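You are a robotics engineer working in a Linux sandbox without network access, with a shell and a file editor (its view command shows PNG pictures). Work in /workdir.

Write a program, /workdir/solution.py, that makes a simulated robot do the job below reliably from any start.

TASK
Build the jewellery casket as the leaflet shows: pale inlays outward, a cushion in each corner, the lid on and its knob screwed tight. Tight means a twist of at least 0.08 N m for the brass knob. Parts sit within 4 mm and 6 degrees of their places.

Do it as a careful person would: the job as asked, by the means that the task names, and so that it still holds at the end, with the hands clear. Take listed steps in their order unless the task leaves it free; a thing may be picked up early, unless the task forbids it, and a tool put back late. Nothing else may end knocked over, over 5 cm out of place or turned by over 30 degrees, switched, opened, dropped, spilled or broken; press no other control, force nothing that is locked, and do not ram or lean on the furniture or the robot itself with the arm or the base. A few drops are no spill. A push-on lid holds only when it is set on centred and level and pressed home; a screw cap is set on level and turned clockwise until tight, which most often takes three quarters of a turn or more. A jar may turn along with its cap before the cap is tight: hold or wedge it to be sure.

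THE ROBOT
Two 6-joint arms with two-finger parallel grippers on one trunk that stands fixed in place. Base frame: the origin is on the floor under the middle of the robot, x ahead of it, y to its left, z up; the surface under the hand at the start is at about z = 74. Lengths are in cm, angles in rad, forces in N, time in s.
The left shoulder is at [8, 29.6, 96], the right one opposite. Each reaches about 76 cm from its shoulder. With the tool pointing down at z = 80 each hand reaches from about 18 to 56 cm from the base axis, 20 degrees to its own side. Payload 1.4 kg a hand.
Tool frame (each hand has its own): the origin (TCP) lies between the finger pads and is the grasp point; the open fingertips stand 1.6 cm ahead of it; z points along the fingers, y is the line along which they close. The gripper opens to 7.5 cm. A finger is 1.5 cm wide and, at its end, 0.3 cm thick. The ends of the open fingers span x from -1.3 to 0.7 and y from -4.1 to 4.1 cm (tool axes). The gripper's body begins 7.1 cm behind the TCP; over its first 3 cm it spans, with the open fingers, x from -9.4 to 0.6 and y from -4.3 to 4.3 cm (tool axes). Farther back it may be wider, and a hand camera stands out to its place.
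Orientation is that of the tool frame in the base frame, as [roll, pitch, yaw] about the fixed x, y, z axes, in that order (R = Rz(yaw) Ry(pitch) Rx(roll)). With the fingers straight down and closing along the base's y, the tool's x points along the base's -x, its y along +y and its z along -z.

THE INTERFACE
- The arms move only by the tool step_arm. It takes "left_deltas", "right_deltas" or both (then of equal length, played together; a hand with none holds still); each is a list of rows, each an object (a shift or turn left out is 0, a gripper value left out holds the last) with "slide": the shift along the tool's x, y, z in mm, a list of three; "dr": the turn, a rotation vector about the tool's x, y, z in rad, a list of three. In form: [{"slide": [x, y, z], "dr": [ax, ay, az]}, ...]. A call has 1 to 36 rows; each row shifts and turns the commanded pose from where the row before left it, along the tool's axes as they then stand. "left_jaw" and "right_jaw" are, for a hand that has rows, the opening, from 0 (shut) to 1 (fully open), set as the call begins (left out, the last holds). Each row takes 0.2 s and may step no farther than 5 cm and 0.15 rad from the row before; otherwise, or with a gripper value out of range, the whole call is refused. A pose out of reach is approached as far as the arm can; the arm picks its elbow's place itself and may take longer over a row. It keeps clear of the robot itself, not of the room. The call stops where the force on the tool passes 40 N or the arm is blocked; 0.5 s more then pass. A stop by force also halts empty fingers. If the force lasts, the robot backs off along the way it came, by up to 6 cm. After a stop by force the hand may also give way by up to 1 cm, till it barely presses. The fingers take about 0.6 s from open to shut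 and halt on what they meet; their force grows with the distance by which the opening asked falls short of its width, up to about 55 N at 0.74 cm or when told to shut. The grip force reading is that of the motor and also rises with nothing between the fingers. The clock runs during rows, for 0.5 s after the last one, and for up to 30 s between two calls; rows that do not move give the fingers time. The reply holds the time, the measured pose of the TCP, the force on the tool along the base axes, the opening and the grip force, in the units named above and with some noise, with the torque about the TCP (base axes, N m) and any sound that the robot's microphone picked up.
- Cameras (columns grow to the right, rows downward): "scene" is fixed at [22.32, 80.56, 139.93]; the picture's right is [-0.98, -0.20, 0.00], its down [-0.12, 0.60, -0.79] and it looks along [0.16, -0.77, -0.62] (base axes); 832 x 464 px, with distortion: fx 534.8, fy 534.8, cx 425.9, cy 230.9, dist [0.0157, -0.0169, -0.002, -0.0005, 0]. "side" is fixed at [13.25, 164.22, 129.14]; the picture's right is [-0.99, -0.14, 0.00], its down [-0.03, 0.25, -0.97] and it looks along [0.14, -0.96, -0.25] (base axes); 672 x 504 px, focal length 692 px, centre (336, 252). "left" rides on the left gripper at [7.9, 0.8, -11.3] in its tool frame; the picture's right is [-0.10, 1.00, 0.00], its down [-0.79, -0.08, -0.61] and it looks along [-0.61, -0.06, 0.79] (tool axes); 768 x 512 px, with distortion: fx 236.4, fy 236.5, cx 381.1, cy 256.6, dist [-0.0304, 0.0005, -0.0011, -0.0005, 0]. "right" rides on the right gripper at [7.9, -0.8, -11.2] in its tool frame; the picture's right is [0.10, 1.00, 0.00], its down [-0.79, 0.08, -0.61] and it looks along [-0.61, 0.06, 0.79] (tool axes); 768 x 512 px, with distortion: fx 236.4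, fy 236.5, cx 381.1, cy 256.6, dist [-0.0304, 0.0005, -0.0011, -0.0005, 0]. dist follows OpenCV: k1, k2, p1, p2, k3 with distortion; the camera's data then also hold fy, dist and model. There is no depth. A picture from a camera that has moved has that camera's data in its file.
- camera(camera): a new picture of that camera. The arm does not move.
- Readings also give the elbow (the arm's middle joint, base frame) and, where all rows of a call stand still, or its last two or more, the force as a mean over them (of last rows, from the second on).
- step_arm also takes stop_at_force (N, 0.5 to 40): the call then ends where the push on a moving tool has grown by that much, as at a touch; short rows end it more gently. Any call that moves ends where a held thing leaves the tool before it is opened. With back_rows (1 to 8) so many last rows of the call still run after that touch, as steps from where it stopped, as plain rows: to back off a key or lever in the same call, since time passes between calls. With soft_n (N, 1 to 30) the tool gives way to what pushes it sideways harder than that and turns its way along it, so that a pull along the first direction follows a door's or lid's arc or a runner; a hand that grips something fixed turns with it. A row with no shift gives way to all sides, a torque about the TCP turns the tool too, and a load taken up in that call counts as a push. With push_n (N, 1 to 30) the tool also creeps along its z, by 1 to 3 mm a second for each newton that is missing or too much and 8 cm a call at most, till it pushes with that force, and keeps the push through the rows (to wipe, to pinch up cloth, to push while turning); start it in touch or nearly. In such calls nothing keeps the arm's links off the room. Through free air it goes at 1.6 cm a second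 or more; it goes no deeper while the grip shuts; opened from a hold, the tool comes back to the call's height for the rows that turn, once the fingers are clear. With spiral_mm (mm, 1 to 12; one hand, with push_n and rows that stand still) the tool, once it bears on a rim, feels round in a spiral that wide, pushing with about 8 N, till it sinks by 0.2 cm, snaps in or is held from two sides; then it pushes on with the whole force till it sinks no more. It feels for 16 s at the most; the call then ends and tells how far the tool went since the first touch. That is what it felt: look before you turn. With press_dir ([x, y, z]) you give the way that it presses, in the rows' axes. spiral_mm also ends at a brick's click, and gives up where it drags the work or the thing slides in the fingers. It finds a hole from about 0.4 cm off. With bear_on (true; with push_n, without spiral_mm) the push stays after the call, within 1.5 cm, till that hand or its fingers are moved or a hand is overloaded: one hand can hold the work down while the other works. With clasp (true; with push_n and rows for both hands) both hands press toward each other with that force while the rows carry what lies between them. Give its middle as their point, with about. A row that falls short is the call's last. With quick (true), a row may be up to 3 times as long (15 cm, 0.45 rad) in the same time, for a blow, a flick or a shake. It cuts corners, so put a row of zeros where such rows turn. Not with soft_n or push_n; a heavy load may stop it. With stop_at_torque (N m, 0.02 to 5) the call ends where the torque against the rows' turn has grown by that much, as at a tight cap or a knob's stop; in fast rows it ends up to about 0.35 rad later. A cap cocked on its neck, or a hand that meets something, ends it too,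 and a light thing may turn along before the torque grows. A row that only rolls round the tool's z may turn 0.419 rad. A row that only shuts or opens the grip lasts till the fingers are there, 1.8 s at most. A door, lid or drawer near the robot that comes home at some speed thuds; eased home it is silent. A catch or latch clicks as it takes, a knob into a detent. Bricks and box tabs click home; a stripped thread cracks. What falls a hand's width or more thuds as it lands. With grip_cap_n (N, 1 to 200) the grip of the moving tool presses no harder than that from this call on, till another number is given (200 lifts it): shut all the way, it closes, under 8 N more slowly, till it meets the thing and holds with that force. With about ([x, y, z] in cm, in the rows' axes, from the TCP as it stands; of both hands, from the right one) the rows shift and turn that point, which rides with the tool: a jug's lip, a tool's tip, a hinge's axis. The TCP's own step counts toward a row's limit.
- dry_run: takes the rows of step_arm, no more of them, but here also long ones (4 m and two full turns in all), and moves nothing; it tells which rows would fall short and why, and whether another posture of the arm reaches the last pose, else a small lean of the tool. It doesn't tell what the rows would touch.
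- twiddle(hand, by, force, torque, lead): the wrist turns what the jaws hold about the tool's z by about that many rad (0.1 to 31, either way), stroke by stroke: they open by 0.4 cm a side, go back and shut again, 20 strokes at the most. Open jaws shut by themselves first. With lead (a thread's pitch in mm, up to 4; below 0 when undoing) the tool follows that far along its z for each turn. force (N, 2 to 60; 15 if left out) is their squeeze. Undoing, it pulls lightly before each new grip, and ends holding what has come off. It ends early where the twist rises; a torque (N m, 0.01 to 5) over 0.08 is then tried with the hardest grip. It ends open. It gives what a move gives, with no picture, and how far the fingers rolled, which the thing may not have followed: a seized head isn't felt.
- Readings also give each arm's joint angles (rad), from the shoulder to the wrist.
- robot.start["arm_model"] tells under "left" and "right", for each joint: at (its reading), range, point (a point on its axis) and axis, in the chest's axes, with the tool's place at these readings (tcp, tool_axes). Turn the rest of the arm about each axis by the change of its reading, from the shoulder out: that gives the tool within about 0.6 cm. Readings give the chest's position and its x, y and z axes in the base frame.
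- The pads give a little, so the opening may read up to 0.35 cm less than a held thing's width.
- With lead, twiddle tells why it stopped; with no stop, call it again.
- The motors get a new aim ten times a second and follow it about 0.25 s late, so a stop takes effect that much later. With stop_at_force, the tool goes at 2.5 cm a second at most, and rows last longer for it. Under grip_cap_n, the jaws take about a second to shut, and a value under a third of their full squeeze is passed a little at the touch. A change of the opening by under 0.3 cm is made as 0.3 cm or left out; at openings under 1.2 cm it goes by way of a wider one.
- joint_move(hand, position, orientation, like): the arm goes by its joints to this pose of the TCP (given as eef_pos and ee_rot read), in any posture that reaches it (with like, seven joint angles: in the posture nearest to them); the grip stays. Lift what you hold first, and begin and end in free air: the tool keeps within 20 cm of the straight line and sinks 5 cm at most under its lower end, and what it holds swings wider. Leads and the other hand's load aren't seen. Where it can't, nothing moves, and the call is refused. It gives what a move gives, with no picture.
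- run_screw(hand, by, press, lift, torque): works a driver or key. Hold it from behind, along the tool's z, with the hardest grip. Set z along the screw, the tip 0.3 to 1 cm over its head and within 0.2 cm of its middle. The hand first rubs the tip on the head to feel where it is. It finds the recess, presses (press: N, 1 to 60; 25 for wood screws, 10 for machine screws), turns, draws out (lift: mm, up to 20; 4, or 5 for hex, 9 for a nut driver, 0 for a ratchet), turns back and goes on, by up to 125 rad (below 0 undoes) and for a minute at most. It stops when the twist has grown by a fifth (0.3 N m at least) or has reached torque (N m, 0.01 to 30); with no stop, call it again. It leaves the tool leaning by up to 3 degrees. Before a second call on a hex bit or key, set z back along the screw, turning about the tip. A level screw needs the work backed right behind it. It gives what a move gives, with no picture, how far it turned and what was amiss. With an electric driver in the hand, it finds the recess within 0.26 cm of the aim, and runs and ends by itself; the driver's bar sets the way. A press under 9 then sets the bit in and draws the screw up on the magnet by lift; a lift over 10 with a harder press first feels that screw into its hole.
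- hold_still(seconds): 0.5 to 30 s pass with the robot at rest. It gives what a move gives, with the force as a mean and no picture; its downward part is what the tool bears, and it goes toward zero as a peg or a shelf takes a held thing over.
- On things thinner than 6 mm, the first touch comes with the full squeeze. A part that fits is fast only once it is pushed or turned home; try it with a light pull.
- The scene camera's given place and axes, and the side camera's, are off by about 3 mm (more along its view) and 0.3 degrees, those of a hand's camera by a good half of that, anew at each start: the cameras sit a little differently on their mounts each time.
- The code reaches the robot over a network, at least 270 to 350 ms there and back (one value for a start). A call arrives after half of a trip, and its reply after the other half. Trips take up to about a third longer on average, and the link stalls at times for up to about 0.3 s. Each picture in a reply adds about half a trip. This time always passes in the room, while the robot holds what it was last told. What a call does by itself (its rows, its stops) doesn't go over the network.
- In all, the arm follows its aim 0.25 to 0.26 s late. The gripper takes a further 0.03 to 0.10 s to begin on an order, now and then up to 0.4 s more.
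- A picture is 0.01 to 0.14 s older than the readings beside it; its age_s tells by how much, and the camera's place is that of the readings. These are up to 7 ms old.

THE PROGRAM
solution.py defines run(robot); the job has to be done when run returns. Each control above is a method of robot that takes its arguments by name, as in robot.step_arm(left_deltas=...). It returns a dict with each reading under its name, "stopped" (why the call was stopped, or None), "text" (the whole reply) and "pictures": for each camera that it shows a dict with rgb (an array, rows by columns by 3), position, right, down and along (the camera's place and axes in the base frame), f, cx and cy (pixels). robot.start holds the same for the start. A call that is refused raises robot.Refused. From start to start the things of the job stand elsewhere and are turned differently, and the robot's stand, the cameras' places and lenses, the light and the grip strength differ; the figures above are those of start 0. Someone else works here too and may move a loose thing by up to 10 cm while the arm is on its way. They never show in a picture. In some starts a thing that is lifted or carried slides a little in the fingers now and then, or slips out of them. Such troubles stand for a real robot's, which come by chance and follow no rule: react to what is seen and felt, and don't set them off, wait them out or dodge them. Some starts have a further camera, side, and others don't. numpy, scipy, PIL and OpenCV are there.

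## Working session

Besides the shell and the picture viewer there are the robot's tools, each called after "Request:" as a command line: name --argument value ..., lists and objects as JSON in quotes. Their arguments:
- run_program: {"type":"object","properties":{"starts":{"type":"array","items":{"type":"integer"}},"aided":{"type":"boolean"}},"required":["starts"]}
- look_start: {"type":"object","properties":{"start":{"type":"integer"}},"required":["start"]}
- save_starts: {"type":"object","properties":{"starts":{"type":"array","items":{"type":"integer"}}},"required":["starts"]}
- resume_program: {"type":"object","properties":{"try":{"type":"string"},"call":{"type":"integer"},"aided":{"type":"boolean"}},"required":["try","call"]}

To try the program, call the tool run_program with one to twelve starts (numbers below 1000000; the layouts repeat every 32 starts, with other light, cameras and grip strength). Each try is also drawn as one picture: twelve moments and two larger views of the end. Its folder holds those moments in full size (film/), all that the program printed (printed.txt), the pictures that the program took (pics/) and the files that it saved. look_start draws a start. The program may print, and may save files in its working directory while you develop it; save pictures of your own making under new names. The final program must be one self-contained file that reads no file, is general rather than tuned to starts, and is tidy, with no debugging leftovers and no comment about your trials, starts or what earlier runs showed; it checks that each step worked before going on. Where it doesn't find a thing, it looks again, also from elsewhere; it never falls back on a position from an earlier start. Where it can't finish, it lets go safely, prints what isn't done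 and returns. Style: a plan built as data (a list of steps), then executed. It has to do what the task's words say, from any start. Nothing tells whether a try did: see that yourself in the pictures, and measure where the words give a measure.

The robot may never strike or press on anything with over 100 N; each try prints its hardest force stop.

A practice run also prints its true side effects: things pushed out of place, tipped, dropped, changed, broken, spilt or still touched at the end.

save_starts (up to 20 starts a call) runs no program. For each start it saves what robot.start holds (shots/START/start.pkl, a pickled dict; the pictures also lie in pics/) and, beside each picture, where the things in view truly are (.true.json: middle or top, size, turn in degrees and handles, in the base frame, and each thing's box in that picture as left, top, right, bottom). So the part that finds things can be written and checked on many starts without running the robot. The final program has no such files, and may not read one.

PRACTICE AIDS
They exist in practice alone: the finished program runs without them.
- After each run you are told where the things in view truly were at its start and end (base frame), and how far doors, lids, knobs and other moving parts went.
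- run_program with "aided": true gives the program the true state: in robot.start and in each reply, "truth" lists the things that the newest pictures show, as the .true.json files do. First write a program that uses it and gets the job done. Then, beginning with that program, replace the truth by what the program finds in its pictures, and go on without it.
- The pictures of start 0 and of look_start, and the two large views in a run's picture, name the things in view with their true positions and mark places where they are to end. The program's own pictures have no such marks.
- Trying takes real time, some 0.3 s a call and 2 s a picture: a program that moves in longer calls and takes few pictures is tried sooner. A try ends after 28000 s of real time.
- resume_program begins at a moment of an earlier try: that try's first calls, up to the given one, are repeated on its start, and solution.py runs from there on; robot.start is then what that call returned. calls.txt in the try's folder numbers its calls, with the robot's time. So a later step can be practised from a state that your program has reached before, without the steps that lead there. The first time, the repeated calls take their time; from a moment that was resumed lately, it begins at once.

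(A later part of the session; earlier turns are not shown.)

```bash
cd /workdir && wc -l src/*.py && grep -n "square\|lies_amiss\|best_twirl\|twirl\|CUSHION_LEEWAY\|TIPS_APART\|lower_cushion" src/*.py
```

```text
   200 src/arm.py
    45 src/devtools.py
   343 src/find.py
    98 src/geom.py
   281 src/hand.py
   261 src/job.py
    76 src/kit.py
   308 src/plan.py
    89 src/room.py
   300 src/see.py
   114 src/solid.py
   624 src/work.py
  2739 total
src/find.py:2:from scipy.optimize import least_squares
src/find.py:282:        fit = min((least_squares(misses, (0, 0, yaw, 2.1), loss='cauchy', f_scale=0.04) for yaw in (-0.25, 0, 0.25)),
src/job.py:9:        ('fit', 'cushion', 4), ('square', 'cushion', 4), ('fit', 'lid', 1), ('fit', 'knob', 1), ('tighten', 'knob', 1),
src/job.py:12:AIDS = ('secure', 'clear', 'draw', 'square')
src/job.py:178:    def square(self, name, _):
src/job.py:180:        checkpoint(self, 'square')  # dev
src/job.py:185:                if not lies_amiss(hand, cushion):
src/job.py:188:                    print('A cushion does not lie quite square in its corner.')
src/job.py:190:                hand, poses = best_twirl(self.hands, cushion)
src/job.py:192:                twirl(hand, poses)
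src/plan.py:160:    """The ratings for taking a part as it lies; a strewn one is taken askew if it cannot well be taken squarely."""
src/plan.py:293:    """The hand, and its pose on the holed strip, that slides the mat by that much most easily and most squarely."""
src/solid.py:38:def turned(profile, squareness=2., count=40):
src/solid.py:39:    """Points on rings (radius, height) about z; they are circles, or rounded squares if squarer."""
src/solid.py:41:    way /= np.linalg.norm(way, squareness, axis=1)[:, None]
src/work.py:12:TIPS_APART, CUSHION_LEEWAY = 2.7, (0.34, 3.5 * DEG)
src/work.py:156:    squared = frame(pad[:3, 3] * (1, 0, 1), ry(np.arctan2(pad[0, 2], pad[2, 2])))
src/work.py:157:    hand.hold(body, squared @ inv(pinch @ PAD))
src/work.py:162:        raise Replan('the post has not come square between the fingers')
src/work.py:296:def lower_cushion(hand, seat):
src/work.py:347:def lies_amiss(hand, cushion):
src/work.py:351:    hand.travel(hand.raised(min(poses, key=lambda T: min(strain(hand, T), 99) + apart(hand.tool, T)[1])), jaw=TIPS_APART)
src/work.py:355:    return (np.array(apart(cushion.T, cushion.seat)) > CUSHION_LEEWAY).any()
src/work.py:358:def best_twirl(hands, cushion):
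src/work.py:365:        room = min(world.room(pose, TIPS_APART, TIPS_APART, cloud)[0] for pose in poses[::6])
src/work.py:371:    note('twirl', cost, hand.side, turn / DEG, shift * 10, Rotation.from_matrix(poses[0][:3, :3] @ DOWN).as_euler('xyz') / DEG)  # dev
src/work.py:375:def twirl(hand, poses):
src/work.py:378:    hand.travel(hand.raised(poses[0]), jaw=TIPS_APART)
src/work.py:390:    note('twirled', twist(poses[0], hand.tool) * MM, hand.force)  # dev
src/work.py:551:        lower_cushion(hand, target)
```

```bash
cd /workdir && cat src/job.py
```

```text
from work import *

# ---------------------------------------------------------------- the job

# What is done, to which part, and to how many of it: the leaflet's steps in their order, with the mat slid
# within easy reach once the posts stand, and slid back at the end.
PLAN = [('secure', 'post', 4), ('clear', 'mat', 1), ('draw', 'mat', 1), ('fit', 'post', 4), ('review', 'post', 4),
        ('fit', 'long panel', 2), ('fit', 'short panel', 2), ('fit', 'long divider', 1), ('fit', 'cross divider', 2),
        ('fit', 'cushion', 4), ('square', 'cushion', 4), ('fit', 'lid', 1), ('fit', 'knob', 1), ('tighten', 'knob', 1),
        ('fit', 'lid with knob', 1), ('push_back', 'mat', 1)]
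# The actions that no later one depends on: the job goes on if one of them fails.
AIDS = ('secure', 'clear', 'draw', 'square')
# Where each hand looks over its side of the bench from: x, y from the base, z, yaw and pitch.
LOOKOUTS = np.array([(-14, 22, 98, 0, 0), (-9, 24, 93, -75, 0), (-14, 4, 94, 15, 10), (-6, 2, 92, -60, 5)])
# How they are varied from one survey to the next.
ELSEWHERE = np.array([(0, 0, 0, 0, 0), (5, 8, -1, 20, 10), (-4, -3, 2, -20, -5)])
# Where a hand looks down on the seated posts from: x, y from the base.
OVER_THE_BASE = [(-1, 0), (3, 2), (8, -2)]
# How much trouble one step may take before it is given up.
PATIENCE = 10


class Job:
    def __init__(self, robot):
        self.robot, self.world, self.hands, self.busy = robot, None, [], []
        self.surveys, self.troubled = 0, None

    def begin(self):
        """Finds the bench and everything on it."""
        for _ in range(3):
            S = find_bench(View(self.robot.camera(camera='scene')['pictures']['scene']))
            if S is not None:
                break
        else:
            raise Trouble('the mat is not found')
        self.world = World(S)
        self.hands = [Hand(self.robot, side, self.world) for side in ('left', 'right')]
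        self.busy = list(self.hands)
        views = self.survey()
        self.world.bodies.append(find_leaflet(S, views, self.world.bodies))
        self.search(views)

    def use(self, hand):
        """Gets every other hand out of the way."""
        for other in self.busy:
            if other is not hand:
                other.travel(frame((27, other.sense * 47, 100), downward(other.sense * 0.3)), 88)
        self.busy = [hand] if hand else []

    def survey(self):
        """Pictures of the whole bench, from the fixed camera and from both hands."""
        world = self.world
        self.use(None)
        views = [self.hands[0].overview()]
        for hand in self.hands[::-1]:
            self.use(hand)
            for x, y, z, yaw, pitch in LOOKOUTS + ELSEWHERE[self.surveys % len(ELSEWHERE)]:
                place = (np.clip(world.S[0, 3] + x, 30, 44), world.S[1, 3] + hand.sense * y, z)
                with suppress(Unreachable):
                    hand.travel(hand.raised(frame(place, downward(hand.sense * yaw * DEG, pitch * DEG))), 88)
                    views.append(hand.look())
        self.surveys += 1
        return [view for view in views if view.sure]

    def search(self, views):
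        """Looks in the views for the parts whose places are not known: anywhere if strewn, else where they are kept."""
        world = self.world
        for name, count in STREWN.items():
            missing = count - sum(b.name == name for b in world.bodies)
            if missing:
                world.bodies += find_loose(world.S, views, world.bodies, name, KINDS[name].shape, missing)
        for body in kit_as_laid_out(world.S)[2:]:
            known = [b for b in world.bodies if b.shape is body.shape]
            missing = len(known) < len(KINDS[body.name].seats) and all(apart(body.T, b.T)[0] > 1 for b in known)
            if missing and merit(body, views, world.bodies + [body]) > 0.28:
                world.bodies.append(body)

    def find_all(self, *names):
        """Searches the bench anew if the place of any strewn part of these names is not known."""
        if any(sum(b.name == name for b in self.world.bodies) < STREWN.get(name, 0) for name in names):
            self.search(self.survey())

    def miss(self, name):
        """Forgets what was known of the loose parts of that name, and searches the bench anew."""
        for body in self.world.loose(name):
            body.barred = []
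            if name in STREWN:
                self.world.bodies.remove(body)
        self.search(self.survey())
        raise Missing(f'no {name} is found that a hand can bring to its place')

    def make(self, move):
        """Carries a move out, with a second, wider go at placing a part that is still in the hand."""
        note('move', move.hand.side, move.body.middle(), move.target[:3, 3], move.final, move.body.skew / DEG, 'tool', Rotation.from_matrix((move.target @ move.pinch)[:3, :3] @ DOWN).as_euler('xyz') / DEG)  # dev
        self.use(move.hand)
        try:
            pick(move.hand, move.body, move.pinch)
            try:
                place(move)
            except Trouble as trouble:
                if isinstance(trouble, Unreachable) or not move.hand.held:
                    raise
                note('TROUBLE (again)', trouble)  # dev
                move.hand.rise()
                place(move, doubt=0.12)
        except Unreachable:
            move.body.barred.append((move.hand, move.pinch))
            raise

    def fit(self, name, count):
        """Brings one part of that name into its seat, or nearer to it; true once so many are seated."""
        if len(self.world.fitted(name)) >= count:
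            return True
        checkpoint(self, name)  # dev
        self.find_all(name)
        self.make(choose(self.hands, self.world.loose(name)) or self.miss(name))

    def review(self, name, count):
        """Looks from above whether the posts face each other with their grooves; true if so, else it seats them anew."""
        if not self.fit(name, count):
            return False
        checkpoint(self, 'review')  # dev
        world, hand, views = self.world, self.hands[0], []
        self.use(hand)
        for x, y in OVER_THE_BASE:
            with suppress(Unreachable):
                hand.travel(hand.raised(frame(world.S[:3, 3] + (x, y, 86), downward())), jaw=1.5)
                views.append(hand.look())
        for post in world.fitted(name):
            check_grooves(world, post, [view for view in views if view.sure])
        return len(world.fitted(name)) == count

    def secure(self, name, _):
        """Seats one part that would topple on the sliding mat; true once no more can be seated as the mat lies."""
        checkpoint(self, name)  # dev
        self.find_all(name)
        move = choose(self.hands, self.world.loose(name))
        return not move or self.make(move)

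    def clear(self, *_):
        """Takes one part out of the way that the mat will slide; true once that way is clear."""
        world = self.world
        if working_shift(world).any():
            self.find_all(*STREWN)
        bodies = in_the_way(world, working_shift(world))
        if not bodies:
            return True
        checkpoint(self, bodies[0].name)  # dev
        self.make(next(filter(None, (shelve(self.hands, body) for body in bodies)), None) or self.miss(bodies[0].name))

    def slide(self, shift):
        """Slides the mat, and searches anew for things that lay against it or may have toppled."""
        world = self.world
        checkpoint(self, 'mat')  # dev
        hand, T = best_haul(self.hands, shift)
        self.use(hand)
        before = world.S
        unsteady = world.loose('post') + [b for b in world.loose('cushion') if not world.rides(b) and b.T[2, 2] < 0.99]
        try:
            haul(hand, T, shift)
        finally:
            self.use(None)
            track_bench(hand, (T + world.S - before)[:3, 3])
        world.bodies = [b for b in world.bodies if b not in unsteady]
        if unsteady:
            self.search(self.survey())

    def draw(self, *_):
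        """Draws the mat within easy reach of both hands; true once it is there, or if its way is not clear."""
        shift = working_shift(self.world)
        return not shift.any() or in_the_way(self.world, shift) or self.slide(shift)

    def push_back(self, *_):
        """Pushes the mat back, all but a little way that keeps it off the leaflet; true once it is there."""
        way = apply(self.world.table.T, MAT_MIDDLE) - apply(self.world.S, MAT_MIDDLE)
        return np.linalg.norm(way) < 3.3 or self.slide(way - 1.5 * X)

    def square(self, name, _):
        """Looks at each seated cushion, and drags one that lies amiss into place."""
        checkpoint(self, 'square')  # dev
        for cushion in self.world.fitted(name):
            hand = min(self.hands, key=lambda hand: np.linalg.norm(hand.chain.base - cushion.middle()))
            self.use(hand)
            for tries_left in range(6, -1, -1):
                if not lies_amiss(hand, cushion):
                    break
                if not tries_left:
                    print('A cushion does not lie quite square in its corner.')
                    break
                hand, poses = best_twirl(self.hands, cushion)
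                self.use(hand)
                twirl(hand, poses)
        return True

    def tighten(self, name, count):
        """Screws the knob tight, from when on it is one part with the lid."""
        if not self.fit(name, count):
            return False
        checkpoint(self, 'tighten')  # dev
        (lid,), (knob,) = self.world.fitted('lid'), self.world.fitted(name)
        hand, *stroke = best_stroke(self.hands, knob)
        self.use(hand)
        try:
            screw(hand, knob, *stroke)
        finally:
            hand.set_jaw(3.8)
        hand.rise()
        self.world.bodies.remove(knob)
        lid.name = 'lid with knob'
        check_lid(hand, lid)
        return True

    def recover(self):
        """Gets the hands clear and empty, if there has been a trouble."""
        for hand in self.busy if self.troubled else ():
            if not hand.held and hand.squeeze > 3:
                hand.set_jaw(hand.gap + 1.2)
            hand.rise()
            if hand.held:
                put_down(hand)
        self.troubled = None

    def carry_out(self, action, name, count):
        """Works at a step of the plan till it is done, starting afresh after each trouble."""
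        patience = PATIENCE / (1 + (action in AIDS))
        while patience > 0:
            try:
                self.recover()
                if getattr(self, action)(name, count):
                    return
                patience -= 0.3
            except Trouble as trouble:
                note('TROUBLE', trouble)  # dev
                self.troubled, patience = trouble, patience - trouble.weight
        if action not in AIDS:
            raise self.troubled or Trouble(f'the {name} takes too many moves')

    def withdraw(self):
        """Sets down whatever is still held, leaves the mat where it was, and takes the hands away from the work."""
        for action in self.recover, lambda: self.world and self.carry_out(*PLAN[-1]), lambda: self.use(None):
            with suppress(Trouble, self.robot.Refused):
                action()


def run(robot):
    robot = Spy(robot)  # dev
    job, steps = Job(robot), list(PLAN)
    try:
        if restore(job, robot): Job.begin = lambda self: None  # dev
        job.begin()
        while steps:
            job.carry_out(*steps[0])
            steps.pop(0)
        note('DONE')  # dev
    except Exception as trouble:
        import traceback; note('GIVEUP' if isinstance(trouble, Trouble) else 'CRASH', traceback.format_exc().replace('\n', ' | ')[-700:])  # dev
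        job.troubled = trouble
        print(f'Stopped, since {trouble}. Not done:', ', '.join(f'{action} {name}' for action, name, _ in steps))
    finally:
        job.withdraw()
        robot.save()  # dev
```

```bash
cd /workdir && sed -n 1,400p src/work.py
```

```text
from plan import *

# ---------------------------------------------------------------- taking and placing parts

# The play of a part in its seat, and the height from which one that is well inside drops home by itself.
CLEARANCE, SEATED = 0.055, 0.8
# How far a held part may have shifted and turned in the fingers between two looks.
IN_HAND = [0.06, 0.04, 0.05, 0.006, 0.01, 0.008]
# The grip under which the fingers slip round a tight knob, and the twist that shows it to be tight (N, N m).
TWIST_GRIP, TIGHT = 16, 0.11
# The opening at which the fingertips stand on a cushion's top, and how far a cushion may seem shifted and turned.
TIPS_APART, CUSHION_LEEWAY = 2.7, (0.34, 3.5 * DEG)


class Search:
    """Where a seat may truly be against where it is seen: across, along and turned, in its own frame.

    An error in height shifts it along the line of sight, which runs so far sideways for each unit that it falls.
    """

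    def __init__(self, half, doubt, run):
        draws = np.random.default_rng(0).standard_t(3, (1500, 4))
        self.guesses = draws[:, :3] * (doubt, doubt, min(0.025 / half[1], 0.015))
        self.guesses[:, :2] += doubt * (0.45 + 0.75 * draws[:, 3:]) * run
        self.half, self.weight = half, np.ones(len(draws))

    def chance(self, tried, blur):
        """For each attempt and each guess, how likely the part is to go in."""
        off = np.abs(tried[:, None] - self.guesses)
        excess = off[..., :2] + off[..., 2:] * self.half[::-1] - CLEARANCE
        return (0.5 - 0.5 * np.tanh(excess / blur)).prod(-1)

    def best(self):
        options = self.guesses[:300] * (1, 1, 0.7)
        return options[(self.chance(options, 0.04) @ self.weight).argmax()]

    def blocked(self, tried):
        self.weight *= 1 - 0.85 * self.chance(tried[None], 0.025)[0]


def fit_in_place(body, views, bodies, sigma):
    """Fits a part that should be at rest close to a known pose; gives how well the views bear it out."""
    align(body, views, bodies, [body], sigma, (6, 3, 2))
    return merit(body, views, bodies)


def hides_felt(view, body, bodies):
    """Whether the felt that lies behind a body is indeed hidden."""
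    lo, hi = body.shape.bounds
    P, eye = apply(body.T, lo + (hi - lo) * grid(*[np.arange(0.15, 0.9, 0.1)] * 3)), view.T[:3, 3]
    P, others = P[view.shows(P)], [b for b in bodies if b is not body]
    length, material, _, _ = cast(others, eye, P - eye)
    P = P[(material == FELT) & (length > 1)]
    return len(P) < 20 or view.sample(view.project(P)[None], felt_and_velvet(view))[0, :, 0].mean() < 0.55


def steer_by(hand, view, body):
    """Where nothing of the bench is in sight, a part that has kept its place tells where the hand truly is."""
    seen = Body(body.name, body.shape, body.T)
    worth = best_fit(seen, [view], [seen], [body.T], scatter(1.5), [1, 1, 1, 0.01, 0.01, 0.01])
    note('steered', worth, twist(body.T, seen.T) * MM)  # dev
    if worth > 0.2:
        view.T = body.T @ inv(seen.T) @ view.T
        hand.calibration.learn(hand.q, hand.slack, view.T @ inv(hand.mount))


def inspect(hand, body):
    """Looks at a part from close by, and puts its pose right."""
    world, view, before, grooves = hand.world, hand.look(), body.T, body.grooves
    if fallen(body) and not view.sure:
        steer_by(hand, view, body)
    if body.name in STREWN:
        refine(world.S, body, [view], world.bodies, span=0.45 if view.sure else 1.35)
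        if body.merit < 0.2:
            other, rest = Body(body.name, body.shape, before), [b for b in world.bodies if b is not body]
            refine(world.S, other, [view], rest + [other], resting_poses(world.S, other, rest, True), 1.35)
            if other.merit > max(0.21, body.merit + 0.12):
                body.T, body.merit, body.grooves = other.T, other.merit, other.grooves
        # A thing that a search has found again where it was doubted is there, however poorly it shows from here.
        there = (body.merit > 0.03 or agreement(body, [view], world.bodies)[1] < 15
                 or any(apart(before, T)[0] < 0.8 for T in world.doubted))
    else:
        sigma = [0.1, 0.1, 0.01, 0.002, 0.002 if body.shape is LID else 0.03, 0.02]
        body.merit = fit_in_place(body, [view], world.bodies, sigma)
        there = hides_felt(view, body, world.bodies)
    note('inspect', body.name, there, body.merit, body.grooves, agreement(body, [view], world.bodies)[1], twist(before, body.T) * MM, body=body)  # dev
    if not there:
        world.bodies.remove(body)
        world.doubted.append(before)
        raise Trouble(f'the {body.name} is not where it was seen')
    distance, angle = apart(before, body.T)
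    if body.merit < (0.15 if distance > 0.6 else 0.03):
        body.T, body.grooves = before, grooves
    elif distance > 1.5 or angle > 0.3:
        raise Replan(f'the {body.name} lies otherwise than it seemed')


def fit_held(hand, sigma):
    """Looks how the held part lies in the hand; sigma is along and about the tool's axes at the pads."""
    check_grip(hand)
    body, bodies, views = hand.held, hand.world.bodies, [hand.look(), hand.overview()]
    tool, pad = views[0].tool, inv(hand.grip) @ PAD
    R = pad[:3, :3]
    root = np.block([[R, np.cross(pad[:3, 3], R.T).T], [np.zeros((3, 3)), R]]) * sigma
    worth = fit_in_place(body, views, bodies, root)
    if body.name == 'cushion':
        onto_button(body, views[0], bodies)
    if body.name == 'knob' and worth < 0.12:
        # It may have slid along the pads, which takes both views to tell.
        seen, along_pads = body.T, scatter(1.05)[:, [0, 2, 1]] @ tool[:3, :3].T
        if best_fit(body, views, bodies, [seen], along_pads, root) < 0.25 or merit(body, views[1:], bodies) < 0.15:
            body.T = seen
        note('slid', merit(body, views, bodies), twist(seen, body.T) * MM)  # dev
    note('held', worth, twist(hand.grip @ pad, inv(tool) @ body.T @ pad) * MM, body=body)  # dev
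    hand.grip = inv(tool) @ body.T
    return views


def pick(hand, body, pinch):
    """Takes a part and lifts it clear."""
    kind = kind_of(body)

    def goal():
        pose = skewed(body.T, pinch, body.skew)
        lean, _ = stance(hand, kind, pose, pinch, (0, 1.5), pinch[:3, 3])
        return leant(hand, pose, (pinch @ PAD)[:3, 3], lean) @ pinch

    hand.rebase()
    hand.set_jaw(kind.opening + 2 * abs(body.skew))
    hand.travel(hand.raised(goal()))
    inspect(hand, body)
    hand.go(hand.raised(goal(), apply(body.T, body.shape.P)[:, 2].max() + 0.5), step=1.2)
    inspect(hand, body)
    T = goal()
    hand.go(shifted(T, 0.2 * (body.name == 'lid') * Z), step=0.8)
    hand.nudge(T, within=0.1, landing=False)
    if body.name == 'lid' or hand.tool[2, 3] < T[2, 3] - 0.25:
        hand.swing(T[2, 3] - hand.tool[2, 3] - 0.35 * (body.name == 'lid'), np.eye(4))
        hand.relax()
    hand.look()
    if body_distance(T) < 3 and np.linalg.norm((hand.tool - T)[:2, 3]) > 0.35:
        raise Unreachable(f'the {hand.side} hand is held off the {body.name}')
    pad, lean = inv(hand.tool) @ body.T @ pinch @ PAD, apart(body.T @ pinch, T)[1]
    if kind.thin and lean > 3 * DEG:
        # A hard grip would wedge a leaning board in its slot: it is drawn out lightly first.
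        hand.set_jaw(0, 3)
        outward = unit((T[:3, 2] - body.T[:3, :3] @ pinch[:3, 2]) * (1, 1, 0))
        hand.go(shifted(hand.tool, 1.8 * Z + 0.25 * outward), step=0.06, free=False)
        note('drawn', lean / DEG, hand.gap, hand.squeeze)  # dev
    hand.set_jaw(0, kind.force)
    if not kind.fits(hand.gap):
        hand.set_jaw(kind.opening)
        if body.name in STREWN:
            hand.world.bodies.remove(body)
        raise Trouble(f'the fingers did not close on the {body.name}')
    squared = frame(pad[:3, 3] * (1, 0, 1), ry(np.arctan2(pad[0, 2], pad[2, 2])))
    hand.hold(body, squared @ inv(pinch @ PAD))
    hand.go(shifted(hand.tool, 1.5 * Z), step=0.5, free=False)
    hand.rise()
    views = fit_held(hand, [0.1, 0.05, 0.08 + lean / 2, 0.01, 0.01, 0.015])
    if body.name == 'post' and body.skew and upright(body.T) and merit(body, views, hand.world.bodies) < 0.15:
        raise Replan('the post has not come square between the fingers')


def aim(hand, seat, level, views):
    """The seat as the parts that take the held one at that level truly stand."""
    world, gates = hand.world, KINDS[hand.held.name].gates
    _, name, points = ([gates[0]] + [gate for gate in gates if gate[0] > level - 0.4])[-1]
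    if not name:
        return seat
    points, shifts = apply(seat, np.c_[points, np.full(len(points), gates[0][0])]), []
    for point in points:
        host = min(world.fitted(name), key=lambda b: np.linalg.norm(b.middle() - point))
        if views[0].sure:
            sigma = [0.03, 0.03, 0.005, 0.003, 0.003, 0.025 / host.shape.bounds[1, 1]]
            fit_in_place(host, views, world.bodies, sigma)
        shifts.append(apply(host.T @ inv(host.seat), point) - point)
    arms, shifts = (points - points.mean(0)) * (1, 1, 0), np.array(shifts) * (1, 1, 0)
    turn = np.cross(arms, shifts)[:, 2].sum() / ((arms ** 2).sum() + 1e-6)
    note('aim', name, shifts[:, :2].ravel() * 10, turn / DEG)  # dev
    return twisted(seat, np.r_[shifts.mean(0), 0, 0, turn])


def height(hand, seat):
    """How far the highest end of the held part's lower edge is above the seat."""
    ends = hand.held.shape.bounds[1, 1] * np.array([-Y, Y])
    return apply(hand.tool @ hand.grip, ends)[:, 2].max() - seat[2, 3]


def check_grip(hand):
    """Makes sure that the fingers still have what they took."""
    body = hand.held
    if hand.gap < kind_of(body).width and not kind_of(body).fits(hand.gap):
        hand.held, hand.load = None, np.zeros(3)
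        hand.world.bodies.remove(body)
        raise Trouble(f'the {body.name} has slipped from the fingers')


def sink(hand, seat, rider):
    """Lowers the held part into its seat for as long as it follows; gives the height at which it stays."""
    for _ in range(8):
        level = max(height(hand, seat) - 1.4, -0.45)
        hand.go(shifted(seat, level * Z) @ inv(rider), step=0.3, free=False)
        note('sink', level, height(hand, seat), hand.force)  # dev
        if level < -0.4 or height(hand, seat) > level + 0.6:
            break
    hand.look(learn=False)
    return hand.held.T[2, 3] - seat[2, 3]


def shake_down(hand, seat, rider, level):
    """Sinks the held part; where it sticks well inside, it is lifted a little and let down at places round about."""
    left = sink(hand, seat, rider)
    for k in range(1, 15):
        if SEATED < left < level - 1.1:
            aside = shifted(seat, 0.09 * np.sqrt(k) * rz(2.4 * k) @ X)
            hand.go(shifted(aside, (left + 0.5) * Z) @ inv(rider), step=0.3, free=False)
            left = sink(hand, aside, rider)
            note('shaken', k, left * 10, twist(np.eye(4), inv(seat) @ hand.held.T) * MM)  # dev
    return left


def hover(hand, seat, level, slant):
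    """Brings the held part just over a level above its seat; gives the seat as it is seen from there."""
    for _ in range(2):
        J = hand.chain.jacobian(hand.q, hand.grip[:3, 3])
        hand.go(shifted(seat, level * Z + 0.6 * J[:3, 1] / J[2, 1]) @ inv(hand.grip @ slant), step=0.4)
        hand.rebase(if_astray=True)
        target = aim(hand, seat, level, fit_held(hand, IN_HAND))
        if apart(hand.held.T @ slant, shifted(target, level * Z))[0] < 1.5:
            break
    return target


def insert(hand, seat, doubt):
    """Feels the held part into its seat: sets it down where the seat most likely is, till it goes in."""
    body, kind = hand.held, KINDS[hand.held.name]
    level, half = kind.gates[0][0], body.shape.bounds[1, :2] if body.name != 'post' else np.full(2, 0.43)
    lean, _ = stance(hand, kind, seat, inv(hand.grip), (0, level + 0.8), np.zeros(3))
    slant = inv(leant(hand, seat, np.zeros(3), lean)) @ seat
    hand.travel(shifted(seat, (level + 1.6) * Z) @ inv(hand.grip @ slant))
    sight = -apply(inv(shifted(seat, level * Z)), fit_held(hand, IN_HAND)[0].T[:3, 3] - 1.6 * Z)
    search = Search(half, doubt, sight[:2] / -sight[2] * (body.name == 'post'))
    bias, target, misfits = np.zeros(3), None, 0
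    note('insert', body.name, 'lean', lean / DEG, 'q', hand.q)  # dev
    for attempt in range(20):
        if target is None or attempt % 6 == 0:
            target = hover(hand, seat, level, slant)
        entry, rider, wish = shifted(target, level * Z), hand.grip @ slant, search.best()
        x, y, yaw = wish - bias
        hand.nudge(entry @ frame((x, y, 0), rz(yaw)), rider, 0.03 + 0.002 * half[1], half[1])
        hand.swing(-height(hand, entry) - 0.7, rider)
        check_grip(hand)
        read = twist(np.eye(4), inv(entry) @ hand.tool @ rider)  # dev
        landed = twist(np.eye(4), inv(entry) @ hand.look(learn=False).tool @ rider)
        note('landed', 'wish', wish * (10, 10, 57), 'seen', landed * MM, 'read', read[:3] * 10, body=body)  # dev
        before, top = height(hand, entry), landed[2] + kind.thin * half[1] * abs(landed[3])
        if top > -0.33:
            hand.swing(-1.2 if kind.thin else -1.5, rider)
        given = before - height(hand, entry)
        entered = given > 0.35 or top - given < -0.33
        left = level + landed[2]
        if entered:
            left = sink(hand, target, rider) if lean else shake_down(hand, target, rider, level)
        note('pushed', given * 10)  # dev
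        if entered: note('sunk', attempt, left * 10, twist(np.eye(4), inv(target) @ body.T) * MM, body=body)  # dev
        if left < min(SEATED, level - 0.35) or lean and left < level - 0.45:
            return left
        if entered:
            hand.go(shifted(hand.tool, max(level + 0.8 - left, 0.6) * Z), step=0.3, free=False)
            target, misfits = None, misfits + 1
            if misfits > 1:
                break
        elif 0.25 < landed[2] < 1.5:
            # It has touched down early, so it has slid down in the fingers.
            hand.grip, target = inv(hand.tool) @ shifted(hand.tool @ hand.grip, -landed[2] * Z), None
        search.blocked(landed[[0, 1, 5]])
        bias += (landed[[0, 1, 5]] - wish).clip(-0.15, 0.15) / min(attempt + 2, 4)
    raise Trouble(f'the {body.name} does not go in')


def lower(hand, T):
    """Brings the held part down onto bare felt."""
    hand.travel(shifted(T, 1.5 * Z) @ inv(hand.grip))
    fit_held(hand, IN_HAND)
    hand.go(shifted(T, 0.5 * Z) @ inv(hand.grip), step=0.4)
    hand.nudge(T, hand.grip, 0.2)
    hand.swing(-height(hand, T) - 0.2, hand.grip)


def outward(world, seat):
    """The way from a seat toward its corner of the casket."""
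    return world.S[:3, :3] @ unit(np.sign(apply(inv(world.S), seat[:3, 3]) * (1, 1, 0)))


def lower_cushion(hand, seat):
    """Brings the held cushion down between the walls of its corner, as deep as the fingers can follow."""
    out = outward(hand.world, seat)
    hand.travel(shifted(seat, (PANEL_TALL + 1.2) * Z - 0.28 * out) @ inv(hand.grip))
    fit_held(hand, IN_HAND)
    hand.go(shifted(seat, (DIVIDER_TALL + 0.7) * Z - 0.2 * out) @ inv(hand.grip), step=0.4, free=False)
    fit_held(hand, IN_HAND)
    hand.nudge(shifted(seat, DIVIDER_TALL * Z + 0.12 * out), hand.grip, 0.05)
    hand.swing(RIM_Z - 0.35 - apply(hand.tool, hand_corners(hand.gap))[:, 2].min(), hand.grip)
    note('dropping', twist(seat, hand.tool @ hand.grip) * MM, out)  # dev


def press(hand, body, point, depth=0.9):
    """Pushes shut fingers down on a point of a part, aiming so much deeper; gives how high over it they stay."""
    def awkwardness(T):
        effort = strain(hand, T) + strain(hand, hand.raised(T, clear)) + 12 * (1 + T[2, 2]) + apart(hand.tool, T)[1]
        return effort + 20 * max(0, 0.4 - hand.world.room(T, 0, 0, others)[0]) if effort < np.inf else effort

    others, clear = hand.world.cloud(point, [body], 20), max(hand.lowest(hand.tool), hand.world.ceiling())
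    T = min(pinches([point + 0.8 * Z], range(-180, 180, 20), range(0, 41, 10), (0.1, 0, 1.6)), key=awkwardness)
    hand.travel(hand.raised(T, clear), clear, jaw=0, grip_cap_n=8)
    hand.look()
    hand.go(shifted(T, -(0.8 + depth) * Z), step=0.4, free=False)
    high = hand.lowest(hand.look(learn=False).tool) - point[2]
    note('pressed', body.name, depth, high * 10, twist(T, hand.tool)[:2] * 10, hand.force, 'pitch', np.arccos(-T[2, 2]) / DEG)  # dev
    hand.rise()
    return high


def press_home(hand, body, seat):
    """Presses a post or a board down, and feels whether it stands as high as it should."""
    high = press(hand, body, apply(seat, body.shape.bounds[1, 2] * Z))
    if high > 0.3:
        body.T = shifted(seat, high * Z)
        raise Trouble(f'the {body.name} has not gone all the way down')
    if high < -0.55 and body.merit < 0.1:
        hand.world.bodies.remove(body)
        raise Trouble(f'the {body.name} has not stayed where it was put')


def bed_down(hand, cushion, seat):
    """Feels whether a cushion lies flat in its corner; if it is caught on a divider, it is pushed down on that side."""
    top, inward = apply(seat, CUSHION_TALL * Z), -outward(hand.world, seat)
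    for depth in 1, 2, 2.8, None:
        if press(hand, cushion, top + 0.6 * inward) < 0.3:
            return
        for turn in (0.8, -0.8) if depth else ():
            press(hand, cushion, top + 1.2 * rz(turn) @ inward, depth)
    print('A cushion does not lie flat in its corner.')


def lies_amiss(hand, cushion):
    """Looks straight down on a seated cushion; tells whether it lies turned or off the middle of its corner."""
    eye = apply(cushion.seat, (CUSHION_TALL + 17) * Z)
    poses = pinches([eye], range(-180, 180, 30), (-10, 0), hand.mount[:3, 3] - 1.2 * X)
    hand.travel(hand.raised(min(poses, key=lambda T: min(strain(hand, T), 99) + apart(hand.tool, T)[1])), jaw=TIPS_APART)
    view = hand.look()
    if not view.sure or onto_rim(cushion, view, hand.world.bodies) < 0.45:
        cushion.T = cushion.seat
    return (np.array(apart(cushion.T, cushion.seat)) > CUSHION_LEEWAY).any()


def best_twirl(hands, cushion):
    """The hand and the poses by which open fingertips best drag a cushion, which follows about half way, into place."""
    world, options, way = hands[0].world, [], 1.8 * twist(cushion.T, cushion.seat)
    top = apply(cushion.T, CUSHION_TALL * Z) - 0.3 * outward(world, cushion.seat)
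    cloud, shift, turn = world.cloud(top, [cushion], 20), 0.7 * way[:3], way[5].clip(-0.45, 0.45)
    for T in pinches([np.zeros(3)], range(-180, 180, 15), range(0, 31, 5), (0.1, 0, 1.6)):
        poses = [frame(top + (share - 0.5) * shift, rz(share * turn)) @ T for share in np.linspace(0, 1, 7)]
        room = min(world.room(pose, TIPS_APART, TIPS_APART, cloud)[0] for pose in poses[::6])
        options += [(max(strain(hand, shifted(pose, z * Z)) for pose in poses[::6] for z in (0, 2))
                     + 60 * (1 + T[2, 2]) + (0.35 / room) ** 2, hand, poses) for hand in hands if room > 0.08]
    cost, hand, poses = min(options, key=lambda option: option[0], default=(np.inf, None, None))
    if np.isinf(cost):
        raise Unreachable('no hand can turn the cushion')
    note('twirl', cost, hand.side, turn / DEG, shift * 10, Rotation.from_matrix(poses[0][:3, :3] @ DOWN).as_euler('xyz') / DEG)  # dev
    return hand, poses


def twirl(hand, poses):
    """Sets the tips of the open fingers down at the first pose, and bears lightly on them through the others."""
    hand.rebase()
    hand.travel(hand.raised(poses[0]), jaw=TIPS_APART)
    hand.look()
    hand.go(shifted(poses[0], 0.8 * Z), step=0.6)
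    hand.look()
    hand.nudge(poses[0], within=0.05)
    hand.swing(poses[0][2, 3] - hand.tool[2, 3] - 0.3, np.eye(4))
    start, hand.load = hand.tool, -2 * Z
    note('bearing', twist(poses[0], start) * MM, hand.force)  # dev
    try:
        hand.follow([shifted(T @ inv(poses[0]) @ start, -0.15 * Z) for T in poses], free=False)
    finally:
        hand.load = np.zeros(3)
    note('twirled', twist(poses[0], hand.tool) * MM, hand.force)  # dev
    hand.relax()
    hand.rise()


def start_thread(hand, seat):
    """Lets the held knob down over its stud and gives it a first turn."""
    level = KINDS['knob'].gates[0][0]
    hand.travel(shifted(seat, (level + 1.6) * Z) @ inv(hand.grip))
    fit_held(hand, IN_HAND)
    for x, y in (0, 0), (0, 0), (0.2, 0), (-0.2, 0), (0, 0.2), (0, -0.2):
```

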